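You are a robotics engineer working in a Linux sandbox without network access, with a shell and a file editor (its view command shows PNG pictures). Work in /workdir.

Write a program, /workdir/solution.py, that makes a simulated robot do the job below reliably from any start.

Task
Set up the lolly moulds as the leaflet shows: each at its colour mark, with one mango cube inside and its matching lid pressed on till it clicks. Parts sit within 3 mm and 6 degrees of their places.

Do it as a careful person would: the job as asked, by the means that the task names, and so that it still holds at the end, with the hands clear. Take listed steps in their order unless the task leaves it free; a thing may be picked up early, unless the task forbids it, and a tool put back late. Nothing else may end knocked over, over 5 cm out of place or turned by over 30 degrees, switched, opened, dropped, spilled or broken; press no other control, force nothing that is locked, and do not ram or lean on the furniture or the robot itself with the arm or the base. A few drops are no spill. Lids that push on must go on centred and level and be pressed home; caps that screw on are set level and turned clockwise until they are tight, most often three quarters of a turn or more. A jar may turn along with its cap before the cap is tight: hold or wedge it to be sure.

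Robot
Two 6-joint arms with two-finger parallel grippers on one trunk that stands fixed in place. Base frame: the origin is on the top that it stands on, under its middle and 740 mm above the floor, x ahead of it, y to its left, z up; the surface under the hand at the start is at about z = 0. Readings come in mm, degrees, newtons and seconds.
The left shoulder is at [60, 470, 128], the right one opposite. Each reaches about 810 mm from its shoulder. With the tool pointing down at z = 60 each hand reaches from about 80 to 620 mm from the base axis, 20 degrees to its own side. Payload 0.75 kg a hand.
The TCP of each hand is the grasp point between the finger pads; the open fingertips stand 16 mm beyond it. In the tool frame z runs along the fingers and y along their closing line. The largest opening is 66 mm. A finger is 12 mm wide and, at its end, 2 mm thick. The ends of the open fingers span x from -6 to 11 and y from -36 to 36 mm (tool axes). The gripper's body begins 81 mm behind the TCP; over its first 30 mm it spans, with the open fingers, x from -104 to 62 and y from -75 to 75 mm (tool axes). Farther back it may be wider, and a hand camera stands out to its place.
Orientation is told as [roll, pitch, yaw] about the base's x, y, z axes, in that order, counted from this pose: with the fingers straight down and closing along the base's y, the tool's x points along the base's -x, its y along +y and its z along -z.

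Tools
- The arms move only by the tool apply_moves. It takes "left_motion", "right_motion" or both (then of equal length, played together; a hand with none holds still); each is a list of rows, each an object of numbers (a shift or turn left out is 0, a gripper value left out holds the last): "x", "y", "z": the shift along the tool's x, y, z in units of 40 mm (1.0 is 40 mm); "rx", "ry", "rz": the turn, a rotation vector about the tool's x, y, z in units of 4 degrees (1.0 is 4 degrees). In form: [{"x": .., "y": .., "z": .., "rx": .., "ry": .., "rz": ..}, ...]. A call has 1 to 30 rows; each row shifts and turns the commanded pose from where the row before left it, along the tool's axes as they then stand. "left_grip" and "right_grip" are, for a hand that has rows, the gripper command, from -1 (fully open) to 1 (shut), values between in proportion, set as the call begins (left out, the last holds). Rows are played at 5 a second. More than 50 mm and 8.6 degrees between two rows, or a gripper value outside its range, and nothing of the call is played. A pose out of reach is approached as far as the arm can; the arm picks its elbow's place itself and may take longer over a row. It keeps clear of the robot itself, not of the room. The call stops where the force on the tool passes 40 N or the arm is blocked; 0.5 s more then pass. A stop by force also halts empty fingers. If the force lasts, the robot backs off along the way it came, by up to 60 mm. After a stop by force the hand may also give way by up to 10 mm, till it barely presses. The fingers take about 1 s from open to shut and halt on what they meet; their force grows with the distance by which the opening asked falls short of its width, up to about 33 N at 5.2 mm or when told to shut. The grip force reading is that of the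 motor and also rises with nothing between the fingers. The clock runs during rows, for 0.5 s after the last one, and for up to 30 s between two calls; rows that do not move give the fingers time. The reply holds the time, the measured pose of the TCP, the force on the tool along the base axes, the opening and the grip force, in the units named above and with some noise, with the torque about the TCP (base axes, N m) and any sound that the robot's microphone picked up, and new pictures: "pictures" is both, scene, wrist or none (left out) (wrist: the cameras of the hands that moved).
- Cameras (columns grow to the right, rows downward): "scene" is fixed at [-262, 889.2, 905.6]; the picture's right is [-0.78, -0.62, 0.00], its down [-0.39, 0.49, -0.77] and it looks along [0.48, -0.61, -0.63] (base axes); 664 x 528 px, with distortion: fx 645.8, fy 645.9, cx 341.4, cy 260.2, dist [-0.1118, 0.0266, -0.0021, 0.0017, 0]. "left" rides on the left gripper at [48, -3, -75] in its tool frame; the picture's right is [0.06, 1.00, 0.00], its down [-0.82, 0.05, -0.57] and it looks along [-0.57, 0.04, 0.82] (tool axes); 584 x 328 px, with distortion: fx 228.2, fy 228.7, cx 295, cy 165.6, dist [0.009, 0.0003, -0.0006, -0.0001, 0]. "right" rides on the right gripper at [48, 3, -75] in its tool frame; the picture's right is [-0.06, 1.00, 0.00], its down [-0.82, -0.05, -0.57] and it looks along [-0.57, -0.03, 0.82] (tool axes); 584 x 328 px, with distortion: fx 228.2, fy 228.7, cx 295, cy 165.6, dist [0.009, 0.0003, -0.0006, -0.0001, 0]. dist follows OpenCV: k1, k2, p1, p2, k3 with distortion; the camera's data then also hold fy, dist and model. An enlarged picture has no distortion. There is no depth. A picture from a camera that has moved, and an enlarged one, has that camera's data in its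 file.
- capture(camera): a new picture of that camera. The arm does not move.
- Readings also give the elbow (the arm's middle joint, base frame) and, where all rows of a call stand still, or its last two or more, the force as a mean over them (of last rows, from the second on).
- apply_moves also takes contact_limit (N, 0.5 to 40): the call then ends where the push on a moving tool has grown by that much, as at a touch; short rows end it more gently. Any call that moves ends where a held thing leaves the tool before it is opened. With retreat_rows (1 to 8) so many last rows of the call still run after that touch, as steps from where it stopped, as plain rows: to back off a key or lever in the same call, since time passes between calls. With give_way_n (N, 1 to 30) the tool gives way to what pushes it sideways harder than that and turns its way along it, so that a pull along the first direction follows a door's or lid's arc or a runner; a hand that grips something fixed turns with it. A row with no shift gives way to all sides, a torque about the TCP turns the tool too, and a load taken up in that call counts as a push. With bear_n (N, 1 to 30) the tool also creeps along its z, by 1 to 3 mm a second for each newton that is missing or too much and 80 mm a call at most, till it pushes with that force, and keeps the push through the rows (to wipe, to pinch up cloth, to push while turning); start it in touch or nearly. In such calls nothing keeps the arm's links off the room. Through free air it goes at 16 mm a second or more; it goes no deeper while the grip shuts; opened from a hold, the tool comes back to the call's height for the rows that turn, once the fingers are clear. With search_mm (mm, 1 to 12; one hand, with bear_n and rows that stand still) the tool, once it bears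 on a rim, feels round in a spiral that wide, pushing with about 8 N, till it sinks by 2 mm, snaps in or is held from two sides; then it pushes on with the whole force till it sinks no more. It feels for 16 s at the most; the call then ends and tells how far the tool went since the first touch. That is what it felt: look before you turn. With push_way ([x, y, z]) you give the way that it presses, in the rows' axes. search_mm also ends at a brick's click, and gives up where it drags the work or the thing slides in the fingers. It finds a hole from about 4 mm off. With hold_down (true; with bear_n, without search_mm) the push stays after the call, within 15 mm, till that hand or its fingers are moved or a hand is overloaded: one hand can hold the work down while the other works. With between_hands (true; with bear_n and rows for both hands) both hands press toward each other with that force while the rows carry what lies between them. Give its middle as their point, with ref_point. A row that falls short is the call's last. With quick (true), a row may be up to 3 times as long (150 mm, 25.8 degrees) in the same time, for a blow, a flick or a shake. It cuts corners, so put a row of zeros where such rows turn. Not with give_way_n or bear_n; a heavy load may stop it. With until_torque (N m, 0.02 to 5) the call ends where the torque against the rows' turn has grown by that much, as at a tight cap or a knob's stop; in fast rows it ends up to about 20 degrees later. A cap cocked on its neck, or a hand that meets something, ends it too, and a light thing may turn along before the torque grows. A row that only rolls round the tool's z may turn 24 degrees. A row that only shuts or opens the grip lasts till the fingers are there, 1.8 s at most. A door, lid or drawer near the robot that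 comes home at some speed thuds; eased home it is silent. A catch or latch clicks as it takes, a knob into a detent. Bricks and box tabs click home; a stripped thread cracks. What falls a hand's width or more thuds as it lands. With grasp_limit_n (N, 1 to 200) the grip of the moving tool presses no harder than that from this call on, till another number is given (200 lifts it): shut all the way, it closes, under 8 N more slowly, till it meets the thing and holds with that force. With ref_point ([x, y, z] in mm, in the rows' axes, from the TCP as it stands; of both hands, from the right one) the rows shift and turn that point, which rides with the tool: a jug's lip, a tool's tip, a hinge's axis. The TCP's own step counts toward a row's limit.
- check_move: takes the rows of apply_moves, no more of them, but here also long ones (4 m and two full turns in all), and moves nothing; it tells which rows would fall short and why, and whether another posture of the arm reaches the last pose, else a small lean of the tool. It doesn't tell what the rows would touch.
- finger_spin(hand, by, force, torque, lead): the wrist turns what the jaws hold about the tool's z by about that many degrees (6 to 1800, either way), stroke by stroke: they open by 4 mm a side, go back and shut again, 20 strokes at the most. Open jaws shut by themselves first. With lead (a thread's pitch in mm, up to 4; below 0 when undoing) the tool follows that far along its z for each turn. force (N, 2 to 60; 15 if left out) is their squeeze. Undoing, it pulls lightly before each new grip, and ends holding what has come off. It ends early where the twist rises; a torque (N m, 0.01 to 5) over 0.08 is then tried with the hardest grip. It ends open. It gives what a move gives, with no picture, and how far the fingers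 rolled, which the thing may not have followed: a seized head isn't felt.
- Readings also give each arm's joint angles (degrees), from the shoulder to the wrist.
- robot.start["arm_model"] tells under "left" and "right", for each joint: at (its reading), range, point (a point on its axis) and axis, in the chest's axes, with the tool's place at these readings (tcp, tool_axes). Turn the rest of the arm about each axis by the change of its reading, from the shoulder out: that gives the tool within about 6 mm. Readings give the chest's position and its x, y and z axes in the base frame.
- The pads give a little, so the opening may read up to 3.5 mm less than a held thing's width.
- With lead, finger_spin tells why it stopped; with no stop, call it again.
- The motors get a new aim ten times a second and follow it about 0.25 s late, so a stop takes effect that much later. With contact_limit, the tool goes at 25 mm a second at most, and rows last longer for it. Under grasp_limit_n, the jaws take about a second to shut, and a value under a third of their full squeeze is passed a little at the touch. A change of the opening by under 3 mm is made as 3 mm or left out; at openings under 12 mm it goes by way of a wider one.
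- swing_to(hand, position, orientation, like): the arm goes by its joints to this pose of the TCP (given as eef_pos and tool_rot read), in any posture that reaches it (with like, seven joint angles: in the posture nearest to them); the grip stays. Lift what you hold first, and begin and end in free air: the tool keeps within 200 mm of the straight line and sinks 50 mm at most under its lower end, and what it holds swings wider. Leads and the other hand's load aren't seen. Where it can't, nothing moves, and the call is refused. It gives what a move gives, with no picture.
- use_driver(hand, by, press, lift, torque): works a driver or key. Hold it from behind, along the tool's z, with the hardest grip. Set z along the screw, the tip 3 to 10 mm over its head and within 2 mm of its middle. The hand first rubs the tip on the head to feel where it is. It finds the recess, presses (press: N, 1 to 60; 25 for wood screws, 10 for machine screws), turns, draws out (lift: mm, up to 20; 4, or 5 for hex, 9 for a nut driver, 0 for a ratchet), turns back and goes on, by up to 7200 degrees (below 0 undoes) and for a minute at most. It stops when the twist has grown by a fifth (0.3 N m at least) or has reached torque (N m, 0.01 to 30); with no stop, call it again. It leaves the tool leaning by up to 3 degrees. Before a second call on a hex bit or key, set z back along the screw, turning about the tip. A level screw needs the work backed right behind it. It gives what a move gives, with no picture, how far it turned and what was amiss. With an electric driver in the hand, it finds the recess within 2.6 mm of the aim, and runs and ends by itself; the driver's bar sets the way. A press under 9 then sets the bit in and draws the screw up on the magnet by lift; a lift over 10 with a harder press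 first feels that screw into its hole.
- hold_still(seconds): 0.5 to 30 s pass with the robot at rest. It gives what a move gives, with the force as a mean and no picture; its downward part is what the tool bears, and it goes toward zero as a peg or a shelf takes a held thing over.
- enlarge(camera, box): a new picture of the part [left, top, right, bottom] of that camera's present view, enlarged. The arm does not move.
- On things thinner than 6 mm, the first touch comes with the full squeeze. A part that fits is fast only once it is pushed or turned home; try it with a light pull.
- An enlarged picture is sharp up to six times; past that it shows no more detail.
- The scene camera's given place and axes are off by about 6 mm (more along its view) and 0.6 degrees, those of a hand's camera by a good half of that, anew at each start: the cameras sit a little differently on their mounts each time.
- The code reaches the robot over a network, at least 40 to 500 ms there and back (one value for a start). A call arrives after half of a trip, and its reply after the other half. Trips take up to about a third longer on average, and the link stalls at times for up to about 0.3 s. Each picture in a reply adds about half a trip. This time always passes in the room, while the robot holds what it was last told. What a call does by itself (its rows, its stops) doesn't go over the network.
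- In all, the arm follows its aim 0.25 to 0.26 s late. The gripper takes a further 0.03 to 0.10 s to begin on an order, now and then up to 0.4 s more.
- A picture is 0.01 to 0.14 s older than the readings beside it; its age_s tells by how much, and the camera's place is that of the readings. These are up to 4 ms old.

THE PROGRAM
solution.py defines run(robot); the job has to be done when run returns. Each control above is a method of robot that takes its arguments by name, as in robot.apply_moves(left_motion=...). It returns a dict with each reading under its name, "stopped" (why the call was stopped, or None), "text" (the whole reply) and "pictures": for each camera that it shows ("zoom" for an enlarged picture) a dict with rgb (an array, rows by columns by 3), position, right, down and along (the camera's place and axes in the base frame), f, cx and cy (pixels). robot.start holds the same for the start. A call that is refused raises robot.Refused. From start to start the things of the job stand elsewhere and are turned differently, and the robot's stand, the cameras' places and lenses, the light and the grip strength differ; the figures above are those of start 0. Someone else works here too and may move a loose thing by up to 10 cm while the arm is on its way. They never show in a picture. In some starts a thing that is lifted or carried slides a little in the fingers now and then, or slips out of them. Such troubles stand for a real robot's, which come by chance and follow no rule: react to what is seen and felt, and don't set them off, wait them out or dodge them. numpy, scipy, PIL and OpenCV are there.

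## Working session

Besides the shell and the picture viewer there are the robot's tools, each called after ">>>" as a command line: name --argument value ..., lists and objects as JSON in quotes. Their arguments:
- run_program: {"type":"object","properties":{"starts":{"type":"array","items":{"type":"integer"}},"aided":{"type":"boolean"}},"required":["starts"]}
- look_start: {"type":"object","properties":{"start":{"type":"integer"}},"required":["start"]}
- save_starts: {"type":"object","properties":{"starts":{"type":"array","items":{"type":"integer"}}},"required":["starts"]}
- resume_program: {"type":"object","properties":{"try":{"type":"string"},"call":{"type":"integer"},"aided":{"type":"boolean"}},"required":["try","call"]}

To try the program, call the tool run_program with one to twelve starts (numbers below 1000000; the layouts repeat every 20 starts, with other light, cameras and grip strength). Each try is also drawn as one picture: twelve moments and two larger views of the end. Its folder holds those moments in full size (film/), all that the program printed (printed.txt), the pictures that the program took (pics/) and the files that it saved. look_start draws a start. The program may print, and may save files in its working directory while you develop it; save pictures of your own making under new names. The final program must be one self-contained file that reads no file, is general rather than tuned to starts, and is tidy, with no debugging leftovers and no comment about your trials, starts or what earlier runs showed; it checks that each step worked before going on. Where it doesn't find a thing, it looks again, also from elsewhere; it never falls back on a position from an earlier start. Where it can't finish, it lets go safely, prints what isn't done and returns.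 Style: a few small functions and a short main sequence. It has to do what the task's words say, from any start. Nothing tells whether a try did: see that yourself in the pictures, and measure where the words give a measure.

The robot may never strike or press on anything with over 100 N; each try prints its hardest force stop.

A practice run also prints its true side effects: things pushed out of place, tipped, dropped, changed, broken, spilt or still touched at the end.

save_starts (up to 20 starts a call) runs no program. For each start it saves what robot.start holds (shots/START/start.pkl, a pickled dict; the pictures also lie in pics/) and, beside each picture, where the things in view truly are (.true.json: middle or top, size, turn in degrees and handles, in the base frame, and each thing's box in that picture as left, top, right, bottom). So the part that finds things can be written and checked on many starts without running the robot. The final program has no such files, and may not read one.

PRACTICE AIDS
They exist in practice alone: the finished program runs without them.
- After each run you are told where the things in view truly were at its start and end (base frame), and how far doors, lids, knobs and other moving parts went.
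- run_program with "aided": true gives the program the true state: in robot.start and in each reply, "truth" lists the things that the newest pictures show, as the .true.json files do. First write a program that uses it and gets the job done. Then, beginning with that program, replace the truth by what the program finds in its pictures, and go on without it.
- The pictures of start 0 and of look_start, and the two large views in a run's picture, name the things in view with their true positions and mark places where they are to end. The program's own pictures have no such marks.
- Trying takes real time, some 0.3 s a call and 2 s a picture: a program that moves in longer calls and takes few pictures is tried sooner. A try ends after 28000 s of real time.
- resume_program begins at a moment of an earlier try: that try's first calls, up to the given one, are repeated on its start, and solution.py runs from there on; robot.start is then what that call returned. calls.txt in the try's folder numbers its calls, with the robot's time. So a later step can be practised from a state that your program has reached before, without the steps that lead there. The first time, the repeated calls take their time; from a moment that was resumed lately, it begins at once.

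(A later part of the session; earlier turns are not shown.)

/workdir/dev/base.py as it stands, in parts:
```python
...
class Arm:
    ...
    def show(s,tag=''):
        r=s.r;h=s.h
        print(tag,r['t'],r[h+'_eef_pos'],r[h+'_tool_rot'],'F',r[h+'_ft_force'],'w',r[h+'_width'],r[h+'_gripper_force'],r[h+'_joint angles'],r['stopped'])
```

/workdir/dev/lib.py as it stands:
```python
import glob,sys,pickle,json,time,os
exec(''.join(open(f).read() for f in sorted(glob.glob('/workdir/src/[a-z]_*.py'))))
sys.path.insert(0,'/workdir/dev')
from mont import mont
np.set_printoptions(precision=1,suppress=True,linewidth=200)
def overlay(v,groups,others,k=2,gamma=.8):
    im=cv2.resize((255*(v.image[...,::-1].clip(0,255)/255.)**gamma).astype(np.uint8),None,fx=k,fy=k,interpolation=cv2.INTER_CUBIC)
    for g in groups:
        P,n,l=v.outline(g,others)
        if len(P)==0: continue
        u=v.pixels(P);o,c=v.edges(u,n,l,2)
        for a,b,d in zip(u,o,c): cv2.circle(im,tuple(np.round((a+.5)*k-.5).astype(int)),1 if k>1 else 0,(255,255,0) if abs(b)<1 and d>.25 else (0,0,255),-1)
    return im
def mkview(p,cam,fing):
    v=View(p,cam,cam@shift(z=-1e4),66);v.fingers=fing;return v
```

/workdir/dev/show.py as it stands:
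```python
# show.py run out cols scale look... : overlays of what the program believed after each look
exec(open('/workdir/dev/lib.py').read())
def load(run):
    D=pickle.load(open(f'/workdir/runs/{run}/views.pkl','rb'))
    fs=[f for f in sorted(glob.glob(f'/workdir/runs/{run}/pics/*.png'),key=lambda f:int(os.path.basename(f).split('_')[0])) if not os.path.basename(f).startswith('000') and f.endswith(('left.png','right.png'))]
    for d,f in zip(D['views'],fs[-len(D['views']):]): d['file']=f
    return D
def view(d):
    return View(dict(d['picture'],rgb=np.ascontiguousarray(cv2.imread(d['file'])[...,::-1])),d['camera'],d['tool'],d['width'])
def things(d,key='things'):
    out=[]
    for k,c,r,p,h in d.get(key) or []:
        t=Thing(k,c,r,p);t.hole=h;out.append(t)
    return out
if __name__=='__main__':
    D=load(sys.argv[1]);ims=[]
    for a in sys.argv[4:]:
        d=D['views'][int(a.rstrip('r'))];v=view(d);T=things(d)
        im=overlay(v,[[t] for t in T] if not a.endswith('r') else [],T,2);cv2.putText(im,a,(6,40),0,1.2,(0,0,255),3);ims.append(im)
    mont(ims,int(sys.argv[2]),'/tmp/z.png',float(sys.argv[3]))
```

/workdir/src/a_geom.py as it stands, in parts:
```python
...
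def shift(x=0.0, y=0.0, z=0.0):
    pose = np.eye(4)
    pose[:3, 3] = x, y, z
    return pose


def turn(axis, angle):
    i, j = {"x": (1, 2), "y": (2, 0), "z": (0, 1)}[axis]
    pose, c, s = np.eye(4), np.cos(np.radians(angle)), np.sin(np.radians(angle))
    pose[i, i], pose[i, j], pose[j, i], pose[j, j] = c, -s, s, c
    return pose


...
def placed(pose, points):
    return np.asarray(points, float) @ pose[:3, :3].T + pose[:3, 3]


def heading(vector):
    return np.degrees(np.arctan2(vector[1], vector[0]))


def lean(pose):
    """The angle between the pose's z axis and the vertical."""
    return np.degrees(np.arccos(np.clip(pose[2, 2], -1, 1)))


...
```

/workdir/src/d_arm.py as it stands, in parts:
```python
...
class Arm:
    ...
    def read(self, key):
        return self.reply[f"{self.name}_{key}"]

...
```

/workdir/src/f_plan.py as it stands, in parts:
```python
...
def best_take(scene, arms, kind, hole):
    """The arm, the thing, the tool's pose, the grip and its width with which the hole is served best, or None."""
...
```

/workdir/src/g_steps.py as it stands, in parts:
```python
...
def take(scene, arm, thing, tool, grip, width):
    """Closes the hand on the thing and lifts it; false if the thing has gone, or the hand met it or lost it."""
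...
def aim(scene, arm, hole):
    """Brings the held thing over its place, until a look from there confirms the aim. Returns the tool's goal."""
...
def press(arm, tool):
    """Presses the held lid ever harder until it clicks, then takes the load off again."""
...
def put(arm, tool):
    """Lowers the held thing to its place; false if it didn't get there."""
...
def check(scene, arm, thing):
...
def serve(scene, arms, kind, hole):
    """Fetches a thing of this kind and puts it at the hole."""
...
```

>>> run_program --starts '[6,8,12,16,9,15,1,18]' --aided true

```text
start 6: the program ran to its end; ended at 1247 s after 702 calls; force stops 0; side effects: none; picture: runs/013_start6/film.png
truly, at the start (base frame, mm): lolly stand middle [274.0, -114.0, 26.0], turned -149.0 degrees; lolly mould middle [319.0, 177.0, 45.0], turned -89.0 degrees; mango cube middle [186.0, 231.0, 17.0], turned -89.0 degrees; lolly mould middle [404.0, 178.0, 45.0], turned -89.0 degrees; mango cube middle [228.0, 231.0, 17.0], turned -89.0 degrees; lolly mould middle [319.0, 97.0, 45.0], turned -89.0 degrees; mango cube middle [186.0, 176.0, 17.0], turned -89.0 degrees; lolly mould middle [404.0, 98.0, 45.0], turned -89.0 degrees; mango cube middle [228.0, 176.0, 17.0], turned -89.0 degrees; lolly mould middle [318.0, 257.0, 45.0], turned -89.0 degrees; mango cube middle [187.0, 121.0, 17.0], turned -89.0 degrees; lolly mould middle [403.0, 258.0, 45.0], turned -89.0 degrees; mango cube middle [229.0, 121.0, 17.0], turned -89.0 degrees; stick lid middle [344.0, -365.0, 55.0], turned -89.0 degrees; stick lid middle [254.0, -367.0, 55.0], turned -89.0 degrees; stick lid middle [346.0, -525.0, 55.0], turned -89.0 degrees
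truly, at the end (base frame, mm): lolly stand middle [273.0, -113.0, 26.0], turned -150.0 degrees; lolly mould middle [350.0, -109.0, 48.0], turned -83.0 degrees; lolly mould middle [315.0, -48.0, 48.0], turned -107.0 degrees; mango cube middle [352.0, -106.0, 20.0], turned -44.0 degrees; lolly mould middle [291.0, -143.0, 48.0], turned -106.0 degrees; lolly mould middle [255.0, -84.0, 48.0], turned -131.0 degrees; lolly mould middle [195.0, -120.0, 48.0], turned -120.0 degrees; mango cube middle [314.0, -49.0, 19.0], turned 92.0 degrees; lolly mould middle [231.0, -178.0, 48.0], turned -85.0 degrees; mango cube middle [250.0, -83.0, 20.0], turned 58.0 degrees; stick lid middle [350.0, -109.0, 89.0], turned -148.0 degrees; stick lid middle [315.0, -48.0, 89.0], turned -149.0 degrees; stick lid middle [291.0, -143.0, 89.0], turned 32.0 degrees; stick lid middle [255.0, -84.0, 89.0], turned 33.0 degrees; stick lid middle [195.0, -120.0, 89.0], turned -149.0 degrees; stick lid middle [231.0, -178.0, 89.0], turned -149.0 degrees
calls 702 looks 176 real 1259 cpu 113

start 8: the program ran to its end; ended at 1235 s after 699 calls; force stops 0; side effects: none; picture: runs/013_start8/film.png
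truly, at the start (base frame, mm): lolly stand middle [375.0, 45.0, 26.0], turned 81.0 degrees; lolly mould middle [383.0, 330.0, 45.0], turned -90.0 degrees; mango cube middle [250.0, 385.0, 17.0], turned -90.0 degrees; lolly mould middle [468.0, 330.0, 45.0], turned -90.0 degrees; mango cube middle [292.0, 385.0, 17.0], turned -90.0 degrees; lolly mould middle [383.0, 250.0, 45.0], turned -90.0 degrees; mango cube middle [250.0, 330.0, 17.0], turned -90.0 degrees; lolly mould middle [496.0, 261.0, 45.0], turned 176.0 degrees; mango cube middle [292.0, 330.0, 17.0], turned -90.0 degrees; lolly mould middle [383.0, 410.0, 45.0], turned -90.0 degrees; mango cube middle [250.0, 275.0, 17.0], turned -90.0 degrees; lolly mould middle [468.0, 410.0, 45.0], turned -90.0 degrees; mango cube middle [292.0, 275.0, 17.0], turned -90.0 degrees; stick lid middle [395.0, -196.0, 55.0], turned -80.0 degrees; stick lid middle [306.0, -211.0, 55.0], turned -80.0 degrees; stick lid middle [421.0, -354.0, 55.0], turned -80.0 degrees
truly, at the end (base frame, mm): lolly stand middle [375.0, 45.0, 26.0], turned 81.0 degrees; lolly mould middle [329.0, -19.0, 48.0], turned -117.0 degrees; lolly mould middle [399.0, -31.0, 48.0], turned -133.0 degrees; lolly mould middle [411.0, 40.0, 48.0], turned -121.0 degrees; lolly mould middle [340.0, 49.0, 48.0], turned -137.0 degrees; mango cube middle [423.0, 108.0, 19.0], turned -17.0 degrees; lolly mould middle [422.0, 109.0, 48.0], turned -135.0 degrees; mango cube middle [349.0, 122.0, 19.0], turned 57.0 degrees; lolly mould middle [352.0, 121.0, 48.0], turned -113.0 degrees; mango cube middle [343.0, 52.0, 20.0], turned 148.0 degrees; stick lid middle [329.0, -19.0, 89.0], turned -100.0 degrees; stick lid middle [399.0, -31.0, 89.0], turned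 -100.0 degrees; stick lid middle [340.0, 49.0, 89.0], turned -100.0 degrees; stick lid middle [411.0, 40.0, 89.0], turned 80.0 degrees; stick lid middle [422.0, 109.0, 89.0], turned 83.0 degrees; stick lid middle [352.0, 121.0, 89.0], turned -100.0 degrees
calls 699 looks 176 real 1235 cpu 105

start 12: the program ran to its end; ended at 2874 s after 1492 calls; force stops 1, the hardest at 41 N; side effects: none; picture: runs/013_start12/film.png
truly, at the start (base frame, mm): lolly stand middle [381.0, 7.0, 26.0], turned 17.0 degrees; lolly mould middle [378.0, 344.0, 45.0], turned -88.0 degrees; mango cube middle [244.0, 395.0, 17.0], turned -88.0 degrees; lolly mould middle [463.0, 347.0, 45.0], turned -88.0 degrees; mango cube middle [286.0, 396.0, 17.0], turned -88.0 degrees; lolly mould middle [381.0, 264.0, 45.0], turned -88.0 degrees; mango cube middle [246.0, 340.0, 17.0], turned -88.0 degrees; lolly mould middle [465.0, 267.0, 45.0], turned -88.0 degrees; mango cube middle [288.0, 341.0, 17.0], turned -88.0 degrees; lolly mould middle [376.0, 424.0, 45.0], turned -88.0 degrees; mango cube middle [247.0, 285.0, 17.0], turned -88.0 degrees; lolly mould middle [461.0, 427.0, 45.0], turned -88.0 degrees; mango cube middle [289.0, 286.0, 17.0], turned -88.0 degrees; stick lid middle [310.0, -205.0, 55.0], turned -93.0 degrees; stick lid middle [392.0, -369.0, 55.0], turned -93.0 degrees; stick lid middle [302.0, -365.0, 55.0], turned -93.0 degrees
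truly, at the end (base frame, mm): lolly stand middle [381.0, 7.0, 26.0], turned 17.0 degrees; lolly mould middle [325.0, -47.0, 48.0], turned 56.0 degrees; lolly mould middle [305.0, 21.0, 48.0], turned -119.0 degrees; lolly mould middle [370.0, 40.0, 48.0], turned -81.0 degrees; lolly mould middle [391.0, -27.0, 48.0], turned -126.0 degrees; mango cube middle [329.0, -48.0, 20.0], turned 105.0 degrees; lolly mould middle [458.0, -8.0, 48.0], turned -129.0 degrees; lolly mould middle [439.0, 61.0, 48.0], turned -138.0 degrees; stick lid middle [406.0, -205.0, 55.0], turned -93.0 degrees; stick lid middle [317.0, -201.0, 55.0], turned -93.0 degrees; stick lid middle [399.0, -365.0, 55.0], turned -93.0 degrees; stick lid middle [309.0, -361.0, 55.0], turned -93.0 degrees; stick lid middle [439.0, 61.0, 89.0], turned 12.0 degrees; stick lid middle [206.0, -301.0, 27.0], turned -103.0 degrees; fruit dish middle [266.0, 341.0, 10.0], turned -88.0 degrees; napkin middle [351.0, 657.0, 18.0], its own corners [[315.0, 611.0, 1.0], [266.0, 679.0, 15.0], [380.0, 758.0, 1.0], [467.0, 547.0, 1.0]], 32% lying open
Not done: the lid at a purple mark and what follows it.
calls 1492 looks 515 real 2463 cpu 198

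start 16: the program ran to its end; ended at 1112 s after 677 calls; force stops 0; side effects: none; picture: runs/013_start16/film.png
truly, at the start (base frame, mm): lolly stand middle [362.0, -119.0, 26.0], turned -84.0 degrees; lolly mould middle [367.0, 179.0, 45.0], turned -88.0 degrees; mango cube middle [233.0, 230.0, 17.0], turned -88.0 degrees; lolly mould middle [452.0, 182.0, 45.0], turned -88.0 degrees; mango cube middle [275.0, 231.0, 17.0], turned -88.0 degrees; lolly mould middle [370.0, 99.0, 45.0], turned -88.0 degrees; mango cube middle [235.0, 175.0, 17.0], turned -88.0 degrees; lolly mould middle [455.0, 102.0, 45.0], turned -88.0 degrees; mango cube middle [277.0, 176.0, 17.0], turned -88.0 degrees; lolly mould middle [365.0, 259.0, 45.0], turned -88.0 degrees; mango cube middle [237.0, 120.0, 17.0], turned -88.0 degrees; lolly mould middle [450.0, 262.0, 45.0], turned -88.0 degrees; mango cube middle [279.0, 121.0, 17.0], turned -88.0 degrees; stick lid middle [420.0, -346.0, 55.0], turned -102.0 degrees; stick lid middle [332.0, -327.0, 55.0], turned -102.0 degrees; stick lid middle [387.0, -502.0, 55.0], turned -102.0 degrees
truly, at the end (base frame, mm): lolly stand middle [362.0, -119.0, 26.0], turned -84.0 degrees; lolly mould middle [321.0, -52.0, 48.0], turned 97.0 degrees; lolly mould middle [390.0, -45.0, 48.0], turned -98.0 degrees; lolly mould middle [397.0, -115.0, 48.0], turned -84.0 degrees; mango cube middle [322.0, -48.0, 20.0], turned -125.0 degrees; lolly mould middle [327.0, -123.0, 48.0], turned -89.0 degrees; mango cube middle [389.0, -42.0, 20.0], turned -37.0 degrees; lolly mould middle [335.0, -192.0, 48.0], turned -15.0 degrees; mango cube middle [330.0, -125.0, 19.0], turned -93.0 degrees; lolly mould middle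 [404.0, -185.0, 48.0], turned -60.0 degrees; mango cube middle [402.0, -116.0, 20.0], turned 158.0 degrees; stick lid middle [321.0, -52.0, 89.0], turned -84.0 degrees; stick lid middle [390.0, -45.0, 89.0], turned -84.0 degrees; stick lid middle [327.0, -123.0, 89.0], turned -84.0 degrees; stick lid middle [397.0, -115.0, 89.0], turned -84.0 degrees; stick lid middle [335.0, -192.0, 89.0], turned -84.0 degrees
calls 677 looks 172 real 1133 cpu 94

start 9: the program ran to its end; ended at 1330 s after 679 calls; force stops 0; side effects: none; picture: runs/013_start9/film.png
truly, at the start (base frame, mm): lolly stand middle [367.0, -72.0, 26.0], turned -87.0 degrees; lolly mould middle [368.0, 248.0, 45.0], turned -88.0 degrees; mango cube middle [234.0, 297.0, 17.0], turned -88.0 degrees; lolly mould middle [453.0, 251.0, 45.0], turned -88.0 degrees; mango cube middle [276.0, 299.0, 17.0], turned -88.0 degrees; lolly mould middle [371.0, 168.0, 45.0], turned -88.0 degrees; mango cube middle [236.0, 242.0, 17.0], turned -88.0 degrees; lolly mould middle [456.0, 171.0, 45.0], turned -88.0 degrees; mango cube middle [278.0, 244.0, 17.0], turned -88.0 degrees; lolly mould middle [365.0, 328.0, 45.0], turned -88.0 degrees; mango cube middle [238.0, 187.0, 17.0], turned -88.0 degrees; lolly mould middle [450.0, 331.0, 45.0], turned -88.0 degrees; mango cube middle [280.0, 189.0, 17.0], turned -88.0 degrees; stick lid middle [406.0, -272.0, 55.0], turned -81.0 degrees; stick lid middle [317.0, -285.0, 55.0], turned -81.0 degrees; stick lid middle [430.0, -430.0, 55.0], turned -81.0 degrees
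truly, at the end (base frame, mm): lolly stand middle [365.0, -71.0, 26.0], turned -87.0 degrees; lolly mould middle [396.0, 0.0, 48.0], turned -107.0 degrees; lolly mould middle [327.0, -2.0, 48.0], turned -96.0 degrees; lolly mould middle [399.0, -70.0, 48.0], turned -74.0 degrees; mango cube middle [405.0, -70.0, 20.0], turned 73.0 degrees; lolly mould middle [330.0, -73.0, 48.0], turned -87.0 degrees; mango cube middle [330.0, -76.0, 19.0], turned 164.0 degrees; lolly mould middle [333.0, -143.0, 48.0], turned -116.0 degrees; mango cube middle [327.0, -4.0, 20.0], turned -164.0 degrees; lolly mould middle [402.0, -139.0, 48.0], turned -68.0 degrees; mango cube middle [398.0, 0.0, 20.0], turned -162.0 degrees; stick lid middle [327.0, -2.0, 89.0], turned 91.0 degrees; stick lid middle [396.0, 0.0, 89.0], turned 92.0 degrees; stick lid middle [330.0, -73.0, 89.0], turned 92.0 degrees; stick lid middle [399.0, -70.0, 89.0], turned 93.0 degrees; stick lid middle [333.0, -143.0, 89.0], turned -87.0 degrees
calls 679 looks 171 real 1299 cpu 98

start 15: the program ran to its end; ended at 2952 s after 1510 calls; force stops 1, the hardest at 40 N; side effects: none; picture: runs/013_start15/film.png
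truly, at the start (base frame, mm): lolly stand middle [412.0, -20.0, 26.0], turned 96.0 degrees; lolly mould middle [383.0, 280.0, 45.0], turned -90.0 degrees; mango cube middle [250.0, 335.0, 17.0], turned -90.0 degrees; lolly mould middle [468.0, 280.0, 45.0], turned -90.0 degrees; mango cube middle [292.0, 335.0, 17.0], turned -90.0 degrees; lolly mould middle [383.0, 200.0, 45.0], turned -90.0 degrees; mango cube middle [250.0, 280.0, 17.0], turned -90.0 degrees; lolly mould middle [477.0, 210.0, 45.0], turned -99.0 degrees; mango cube middle [292.0, 280.0, 17.0], turned -90.0 degrees; lolly mould middle [383.0, 360.0, 45.0], turned -90.0 degrees; mango cube middle [250.0, 225.0, 17.0], turned -90.0 degrees; lolly mould middle [468.0, 360.0, 45.0], turned -90.0 degrees; mango cube middle [292.0, 225.0, 17.0], turned -90.0 degrees; stick lid middle [405.0, -242.0, 55.0], turned -82.0 degrees; stick lid middle [316.0, -254.0, 55.0], turned -82.0 degrees; stick lid middle [427.0, -400.0, 55.0], turned -82.0 degrees
truly, at the end (base frame, mm): lolly stand middle [411.0, -19.0, 26.0], turned 96.0 degrees; lolly mould middle [383.0, -92.0, 48.0], turned -67.0 degrees; lolly mould middle [438.0, 55.0, 48.0], turned -123.0 degrees; lolly mould middle [369.0, 48.0, 48.0], turned -105.0 degrees; stick lid middle [414.0, -236.0, 55.0], turned -82.0 degrees; stick lid middle [325.0, -248.0, 55.0], turned -82.0 degrees; stick lid middle [436.0, -395.0, 55.0], turned -82.0 degrees; stick lid middle [346.0, -407.0, 55.0], turned -82.0 degrees; stick lid middle [197.0, -338.0, 26.0], turned -78.0 degrees; napkin middle [351.0, 607.0, 18.0], its own corners [[315.0, 561.0, 1.0], [266.0, 629.0, 15.0], [380.0, 708.0, 1.0], [467.0, 497.0, 1.0]], 32% lying open; fruit dish middle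 [271.0, 280.0, 10.0], turned -90.0 degrees; lolly lid tray middle [380.0, -321.0, 25.0], turned -82.0 degrees; lolly mould tray middle [363.0, 280.0, 8.0], turned -90.0 degrees
Not done: the lid at a purple mark and what follows it.
calls 1510 looks 513 real 2505 cpu 192

start 1: the program ran to its end; ended at 1236 s after 728 calls; force stops 0; side effects: none; picture: runs/013_start1/film.png
truly, at the start (base frame, mm): lolly stand middle [352.0, 3.0, 26.0], turned 162.0 degrees; lolly mould middle [383.0, 330.0, 45.0], turned -90.0 degrees; mango cube middle [250.0, 385.0, 17.0], turned -90.0 degrees; lolly mould middle [468.0, 330.0, 45.0], turned -90.0 degrees; mango cube middle [292.0, 385.0, 17.0], turned -90.0 degrees; lolly mould middle [383.0, 250.0, 45.0], turned -90.0 degrees; mango cube middle [250.0, 330.0, 17.0], turned -90.0 degrees; lolly mould middle [468.0, 250.0, 45.0], turned -90.0 degrees; mango cube middle [292.0, 330.0, 17.0], turned -90.0 degrees; lolly mould middle [383.0, 410.0, 45.0], turned -90.0 degrees; mango cube middle [250.0, 275.0, 17.0], turned -90.0 degrees; lolly mould middle [468.0, 410.0, 45.0], turned -90.0 degrees; mango cube middle [292.0, 275.0, 17.0], turned -90.0 degrees; stick lid middle [412.0, -204.0, 55.0], turned -88.0 degrees; stick lid middle [322.0, -207.0, 55.0], turned -88.0 degrees; stick lid middle [418.0, -364.0, 55.0], turned -88.0 degrees
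truly, at the end (base frame, mm): lolly stand middle [352.0, 3.0, 26.0], turned 162.0 degrees; lolly mould middle [430.0, 15.0, 48.0], turned 17.0 degrees; lolly mould middle [407.0, -51.0, 48.0], turned -141.0 degrees; lolly mould middle [342.0, -30.0, 48.0], turned -121.0 degrees; mango cube middle [364.0, 36.0, 20.0], turned -113.0 degrees; lolly mould middle [364.0, 37.0, 48.0], turned -115.0 degrees; lolly mould middle [274.0, -7.0, 48.0], turned -137.0 degrees; mango cube middle [276.0, -6.0, 20.0], turned -160.0 degrees; lolly mould middle [297.0, 58.0, 48.0], turned -107.0 degrees; mango cube middle [294.0, 61.0, 20.0], turned 146.0 degrees; stick lid middle [430.0, 15.0, 89.0], turned -19.0 degrees; stick lid middle [407.0, -51.0, 89.0], turned 162.0 degrees; stick lid middle [364.0, 37.0, 89.0], turned -20.0 degrees; stick lid middle [342.0, -30.0, 89.0], turned 162.0 degrees; stick lid middle [297.0, 58.0, 89.0], turned -17.0 degrees; stick lid middle [274.0, -7.0, 89.0], turned 162.0 degrees
calls 728 looks 186 real 1240 cpu 99

start 18: the program ran to its end; ended at 275 s after 144 calls; force stops 0; side effects: none; picture: runs/013_start18/film.png
truly, at the start (base frame, mm): lolly stand middle [325.0, -12.0, 26.0], turned 143.0 degrees; lolly mould middle [371.0, 338.0, 45.0], turned -85.0 degrees; mango cube middle [234.0, 381.0, 17.0], turned -85.0 degrees; lolly mould middle [455.0, 346.0, 45.0], turned -85.0 degrees; mango cube middle [275.0, 384.0, 17.0], turned -85.0 degrees; lolly mould middle [378.0, 258.0, 45.0], turned -85.0 degrees; mango cube middle [239.0, 326.0, 17.0], turned -85.0 degrees; lolly mould middle [462.0, 266.0, 45.0], turned -85.0 degrees; mango cube middle [280.0, 330.0, 17.0], turned -85.0 degrees; lolly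 mould middle [363.0, 418.0, 45.0], turned -85.0 degrees; mango cube middle [244.0, 271.0, 17.0], turned -85.0 degrees; lolly mould middle [448.0, 425.0, 45.0], turned -85.0 degrees; mango cube middle [285.0, 275.0, 17.0], turned -85.0 degrees; stick lid middle [412.0, -216.0, 55.0], turned -90.0 degrees; stick lid middle [322.0, -217.0, 55.0], turned -90.0 degrees; stick lid middle [412.0, -376.0, 55.0], turned -90.0 degrees
truly, at the end (base frame, mm): lolly stand middle [325.0, -12.0, 26.0], turned 143.0 degrees; lolly mould middle [371.0, 338.0, 45.0], turned -85.0 degrees; mango cube middle [234.0, 381.0, 17.0], turned -85.0 degrees; lolly mould middle [454.0, 343.0, 45.0], turned -85.0 degrees; mango cube middle [275.0, 384.0, 17.0], turned -85.0 degrees; lolly mould middle [378.0, 258.0, 45.0], turned -85.0 degrees; mango cube middle [239.0, 326.0, 17.0], turned -85.0 degrees; lolly mould middle [462.0, 266.0, 45.0], turned -85.0 degrees; mango cube middle [280.0, 330.0, 17.0], turned -85.0 degrees; lolly mould middle [363.0, 418.0, 45.0], turned -85.0 degrees; mango cube middle [244.0, 271.0, 17.0], turned -85.0 degrees; lolly mould middle [448.0, 425.0, 45.0], turned -85.0 degrees; mango cube middle [285.0, 275.0, 17.0], turned -85.0 degrees; stick lid middle [412.0, -216.0, 55.0], turned -90.0 degrees; stick lid middle [322.0, -217.0, 55.0], turned -90.0 degrees; stick lid middle [412.0, -376.0, 55.0], turned -90.0 degrees
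Not done: the mould at a green mark and what follows it.
calls 144 looks 49 real 403 cpu 70
```

```bash
cd /workdir; cat > dev/sum.sh <<'EOF'
#!/bin/bash
for r in /workdir/runs/$1*; do echo "== $(basename $r) $(head -3 $r/printed.txt | tr '\n' ' ')"; grep -E "STOP|serve.*False|press.*False|put.*False|take.*False|held False|stand False|Trace|thud|check.*False|aim.*None|best_take.*None" $r/log.txt | sed -E 's/<[^>]*>//g; s/  +/ /g' | cut -c1-${3:-130} | head -${2:-10}; done
EOF
chmod +x dev/sum.sh; dev/sum.sh 013
```

```text
== 013_start1 calls 728 looks 186 real 1240 cpu 99 
[453] stand False [0. 0. 0.] 0.0
[455] stand False [0. 0. 0.] 0.0
[457] stand False [0. 0. 0.] 0.0
[459] stand False [0. 0. 0.] 0.0
[461] stand False [0. 0. 0.] 0.0
[461] aim (right (-70 -35 green)) -> None
[469] serve (lid (-70 -35 green)) -> False
[483] stand False [0. 0. 0.] 0.0
[485] stand False [0. 0. 0.] 0.0
[487] stand False [0. 0. 0.] 0.0
== 013_start12 Not done: the lid at a purple mark and what follows it. calls 1492 looks 515 real 2463 cpu 198 
[58] take (left pmould@[471. 428. 40.] 44) -> False
[58] serve (mould (70 -35 purple)) -> False
[491] press (right ) -> False
[491] put (right ) -> False
[494] held False moved in tool axes [0. 0. 0.] [ 0. -0. -0.]
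[506] press (right ) -> False
[506] put (right ) -> False
[509] held False moved in tool axes [0. 0. 0.] [ 0. -0. -0.]
[521] press (right ) -> False
[521] put (right ) -> False
== 013_start15 Not done: the lid at a purple mark and what follows it. calls 1510 looks 513 real 2505 cpu 192 
[472] press (right ) -> False
[472] put (right ) -> False
[475] held False moved in tool axes [0. 0. 0.] [-0. 0. 0.]
[485] press (right ) -> False
[485] put (right ) -> False
[488] held False moved in tool axes [0. 0. 0.] [-0. 0. 0.]
[498] press (right ) -> False
[498] put (right ) -> False
[501] held False moved in tool axes [0. 0. 0.] [-0. 0. 0.]
[512] press (right ) -> False
== 013_start16 calls 677 looks 172 real 1133 cpu 94 
== 013_start18 Not done: the mould at a green mark and what follows it. calls 144 looks 49 real 403 cpu 70 
[68] stand False [0. 0. 0.] 0.0
[70] stand False [0. 0. 0.] 0.0
[72] stand False [0. 0. 0.] 0.0
[74] stand False [0. 0. 0.] 0.0
[76] stand False [0. 0. 0.] 0.0
[76] aim (left (-70 35 green)) -> None
[84] serve (mould (-70 35 green)) -> False
[98] stand False [0. 0. 0.] 0.0
[100] stand False [0. 0. 0.] 0.0
[102] stand False [0. 0. 0.] 0.0
== 013_start6 calls 702 looks 176 real 1259 cpu 113 
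[344] l n4 F[-2.1 4. 2. ] w24.0/0.0 g24 heard: thud
[534] press (right ) -> False
[534] put (right ) -> False
== 013_start8 calls 699 looks 176 real 1235 cpu 105 
== 013_start9 calls 679 looks 171 real 1299 cpu 98 
```

```bash
cd /workdir && cat > /tmp/ev.py <<'EOF'
exec(open('/workdir/dev/show.py').read().split("if __name__")[0])
NAME={'mould':'lolly mould','lid':'stick lid'}
def tr(d):
    t=d['truth'];return t['things'] if isinstance(t,dict) else t
def cases(runs):
    for r in runs:
        D=load(r);V=D['views']
        for i,g in enumerate(V):
            if not g['tag'] or g['tag'][0]!='gate': continue
            _,kind,hole,tool=g['tag'];j=i-1;S={}
            while V[j]['tag'] and V[j]['tag'][0]!='gate': S[V[j]['tag'][0]]=V[j];j-=1
            if not S: continue
            S['aim']=V[j]
            k=j
            while V[k-1]['in_hand'] is not None: k-=1
            S['lift']=V[k];S['gate']=g
            hp=(g['tool']@g['in_hand'])[:3,3]
            c=[t for t in tr(g) if t['name']==NAME[kind]]
            if not c: continue
            h=min(c,key=lambda t:norm(np.array(t['centre'])-hp-(0,0,41 if kind=='mould' else 5.5)))
            allt=[t for d in S.values() if d is not S['lift'] for t in tr(d)]
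            st=[t for t in allt if t['name']=='lolly stand']
            if not st: continue
            st=st[-1];tgt=placed(shift(*st['centre'][:2])@turn('z',st['yaw']),(hole[0],hole[1],0))[:2]
            if kind=='lid':
                m=[t for t in allt if t['name']=='lolly mould' and norm(np.array(t['centre'][:2])-tgt)<8]
                if m: tgt=np.array(m[-1]['centre'][:2])
            yield r,kind,hole,S,np.array(h['centre']),tgt,h
if __name__=='__main__':
  for r,kind,hole,S,hc,tgt,h in cases(sorted(os.path.basename(x) for x in glob.glob('/workdir/runs/013*'))):
    g=S['gate'];tool=g['tag'][3];mid=(0,0,41) if kind=='mould' else (0,0,5.5)
    pred=placed(g['tool']@g['in_hand'],mid)-placed(tool@g['in_hand'],mid)
    true=hc-np.r_[tgt,48 if kind=='mould' else 89]
    az=heading(-tool[:,0]);R=turn('z',-az)[:3,:3]
    print(r[4:],kind,f"t{180-lean(tool):.0f} w{g['width']:.0f} err",R@(true-pred),'true',R@true,'tilt',h['tilt'])
EOF
python3 /tmp/ev.py
```

```text
start1 mould t24 w42 err [-0.7 -0.9  0.9] true [-0.2 -0.7 51. ] tilt 0
start1 mould t15 w43 err [ 0.4 -0.9  3. ] true [ 0.  -1.6 50. ] tilt 1
start1 mould t12 w43 err [-1.6  0.   1.6] true [-1.7 -0.5 52. ] tilt 0
start1 mould t1 w43 err [-0.1 -0.4  1.2] true [-0.1 -0.9 50. ] tilt 0
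start1 mould t0 w41 err [-2.8  0.8  4. ] true [-3.1 -0.3 56. ] tilt 1
start1 mould t1 w42 err [-0.1  0.4  1.5] true [-0.2 -0.2 52. ] tilt 0
start1 lid t24 w22 err [-2.6 -0.1  1.2] true [-2.2  0.3 13. ] tilt 2
start1 lid t28 w22 err [-0.7  0.5  0.8] true [-0.3  1.  10. ] tilt 4
start1 lid t17 w22 err [  0.3 -70.6 -14.4] true [ -0.3 -70.5   0. ] tilt 0
start1 lid t12 w11 err [-1.   1.6 -3.9] true [-0.7  1.9  5. ] tilt 3
start1 lid t0 w11 err [ 68.3   2.4 -11.8] true [68.   2.1  0. ] tilt 0
start1 lid t0 w11 err [ 69.6  71.7 -12.4] true [69.3 71.7  0. ] tilt 0
start12 mould t24 w42 err [-1.2 -0.2  0.7] true [-1.5 -0.1 46. ] tilt 1
start12 mould t24 w42 err [-0.5 -1.   0.5] true [ 0.2 -2.  50. ] tilt 1
start12 mould t15 w43 err [-0.1 -0.8 -0. ] true [-0.2 -1.2 50. ] tilt 1
start12 mould t12 w42 err [ 0.6 -0.4  0.4] true [ 0.9 -0.5 54. ] tilt 0
start12 mould t1 w42 err [0.3 0.1 0.6] true [ 1.3  0.2 49. ] tilt 1
start12 mould t0 w41 err [-0.1 -0.3  0.3] true [ 0.1  0.2 52. ] tilt 0
start12 lid t54 w23 err [-243.4  119.   -38.8] true [-243.1  119.   -34. ] tilt 0
start15 mould t42 w43 err [-2.3  0.4  1.5] true [-2.2  0.3 55. ] tilt 1
start15 mould t34 w43 err [-0.8 -0.6  0.7] true [-1.1 -1.1 54. ] tilt 0
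start15 mould t24 w42 err [ 0.2 -0.5  3.3] true [ 0.1 -1.  50. ] tilt 3
start15 mould t15 w42 err [ 0.3  0.3 -0.8] true [-0.1  0.4 49. ] tilt 0
start15 mould t12 w43 err [-0.9 -0.8  1.2] true [-0.7 -1.4 54. ] tilt 0
start15 mould t1 w42 err [-1.4 -0.5  0.6] true [-1.5 -1.1 49. ] tilt 0
start15 lid t46 w23 err [ -67.8 -291.8  -45.3] true [ -67.6 -290.1  -34. ] tilt 0
start16 mould t56 w44 err [-2.4 -0.6  0.6] true [-2.2 -0.4 51. ] tilt 0
start16 mould t49 w44 err [-2.1  0.1 -0.7] true [-2.3  0.4 42. ] tilt 0
start16 mould t24 w42 err [-1.2  1.1  0.5] true [-1.3  1.4 49. ] tilt 0
start16 mould t34 w42 err [-3.2 -0.2  0.6] true [-2.9 -0.1 52. ] tilt 0
start16 mould t25 w42 err [-2.5 -0.7  0.7] true [-2.9 -1.  52. ] tilt 0
start16 mould t15 w42 err [ 0.6 -0.4 -0.2] true [ 0.5 -0.9 48. ] tilt 0
start16 lid t12 w11 err [ 0.5 -0.7 -1.6] true [ 1.  -0.1  9. ] tilt 0
start16 lid t1 w11 err [-0.6 -0.1  0. ] true [-1.1 -0.9 11. ] tilt 0
start16 lid t0 w11 err [70.4 -1.1 -9.2] true [70.3 -0.8  0. ] tilt 0
start16 lid t0 w11 err [140.2  -2.5 -10.1] true [140.7  -2.4   0. ] tilt 0
start16 lid t1 w11 err [-0.9 -0.7 -1.2] true [-1.1 -0.9  9. ] tilt 0
start16 lid t0 w11 err [ 68.7  -0.6 -10.3] true [69.3 -1.   0. ] tilt 0
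start6 mould t41 w42 err [-1.8 -0.8 -0.8] true [-2.2 -0.5 52. ] tilt 0
start6 mould t24 w42 err [-1.7 -0.6  1.3] true [-1.7 -0.4 50. ] tilt 1
start6 mould t34 w43 err [ 0.8 -0.8 -2.3] true [ 0.5 -0.4 50. ] tilt 1
start6 mould t24 w42 err [-0.6  0.7  1.6] true [-0.6  0.3 51. ] tilt 1
start6 mould t24 w42 err [-2.8  0.4  2.6] true [-2.7 -0.5 56. ] tilt 2
start6 mould t11 w41 err [-1.  -0.2  1.3] true [-0.7  0.3 50. ] tilt 1
start6 lid t1 w11 err [-0.1 -2.   0.6] true [ 0.3 -1.4 11. ] tilt 1
start6 lid t0 w11 err [-0.6  0.6 -1. ] true [ 0.  0. 10.] tilt 1
start6 lid t5 w11 err [69.  -0.7 -9.2] true [69.1 -1.   0. ] tilt 0
start6 lid t6 w11 err [-0.5  2.2 -3. ] true [-1.2  1.9  7. ] tilt 6
start6 lid t0 w11 err [ 70.2 -68.4  -9.8] true [ 70.6 -69.    0. ] tilt 0
start6 lid t0 w11 err [ 70.1  -0.3 -10.5] true [70.8 -0.2  0. ] tilt 0
start8 mould t24 w43 err [-1.5 -0.7  0.9] true [-2.3 -0.4 53. ] tilt 1
start8 mould t12 w43 err [-0.9  0.3  0.8] true [-1.6  0.6 50. ] tilt 1
start8 mould t13 w42 err [-1.1 -0.6  1.5] true [-1.3 -1.  50. ] tilt 1
start8 mould t1 w42 err [ 0.   1.7 -0.4] true [-0.8  1.2 50. ] tilt 1
start8 mould t1 w42 err [-0.6  0.3  1. ] true [-0.6  0.5 51. ] tilt 1
start8 mould t0 w42 err [-0.6  0.4  0.1] true [ 0.   0.7 50. ] tilt 0
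start8 lid t48 w11 err [-304.8   -9.8  -44.8] true [-305.    -9.5  -34. ] tilt 0
start8 lid t34 w11 err [-304.4  -94.   -43.5] true [-304.7  -94.1  -34. ] tilt 0
start8 lid t30 w11 err [235.4  25.  -44.5] true [235.2  24.8 -34. ] tilt 0
start8 lid t24 w11 err [-0.  -0.2 -1.6] true [-1.1  0.8  5. ] tilt 0
start8 lid t12 w11 err [ 0.3 -0.5 -0.3] true [0. 0. 7.] tilt 0
start8 lid t1 w11 err [-0.2  0.5  0.2] true [-0.2  1.  10. ] tilt 0
start9 mould t49 w43 err [-2.8 -1.2  0.6] true [-3.2 -1.  52. ] tilt 3
start9 mould t42 w43 err [-2.8 -0.   0.2] true [-3.1 -0.8 53. ] tilt 1
start9 mould t34 w43 err [-2.1  0.4  0.7] true [-2.3  0.4 51. ] tilt 0
start9 mould t24 w43 err [-2.6 -0.  -0.8] true [-2.6 -0.7 49. ] tilt 0
start9 mould t12 w42 err [-1.8 -0.2  1.2] true [-1.8 -0.4 52. ] tilt 1
start9 mould t12 w43 err [-1.5  0.7 -1. ] true [-1.6  1.1 49. ] tilt 1
start9 lid t15 w11 err [-0.3 -1.1  0.6] true [-0. -1.  5.] tilt 1
start9 lid t6 w11 err [ 0.  -0.3 -3.6] true [ 1. -0.  4.] tilt 5
start9 lid t1 w11 err [ 69.6   1.  -10.5] true [69.1  1.4  0. ] tilt 0
start9 lid t1 w11 err [-0.4 -1.5 -0.4] true [-0. -1.  9.] tilt 1
start9 lid t0 w11 err [69.9 68.8 -9.2] true [69.5 68.7  0. ] tilt 0
start9 lid t1 w11 err [ 68.8   0.5 -10.1] true [69.1  0.1  0. ] tilt 0
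```

```bash
cd /workdir; ls; wc -l src/* dev/*; cat build.sh
```

```text
__pycache__
build.sh
dev
old
pics
runs
shots
solution.py
src
start0
   83 src/a_geom.py
   69 src/b_things.py
  169 src/c_view.py
  142 src/d_arm.py
   64 src/e_scene.py
   68 src/f_plan.py
  232 src/g_steps.py
   14 dev/a1.py
   21 dev/a2.py
   45 dev/base.py
    8 dev/crop.py
   37 dev/e1.py
   13 dev/kin.py
    3 dev/lg.sh
   15 dev/lib.py
   14 dev/mont.py
   31 dev/plan_all.py
   20 dev/show.py
    2 dev/sum.sh
   94 dev/vis.py
   19 dev/vis0.py
   92 dev/wrap.py
 1255 total
#!/bin/bash
cd /workdir; cat src/[a-z]_*.py > solution.py
if [ "$1" != final ]; then cat dev/wrap.py $1 >> solution.py; fi
python3 -m py_compile solution.py && wc -l solution.py
```

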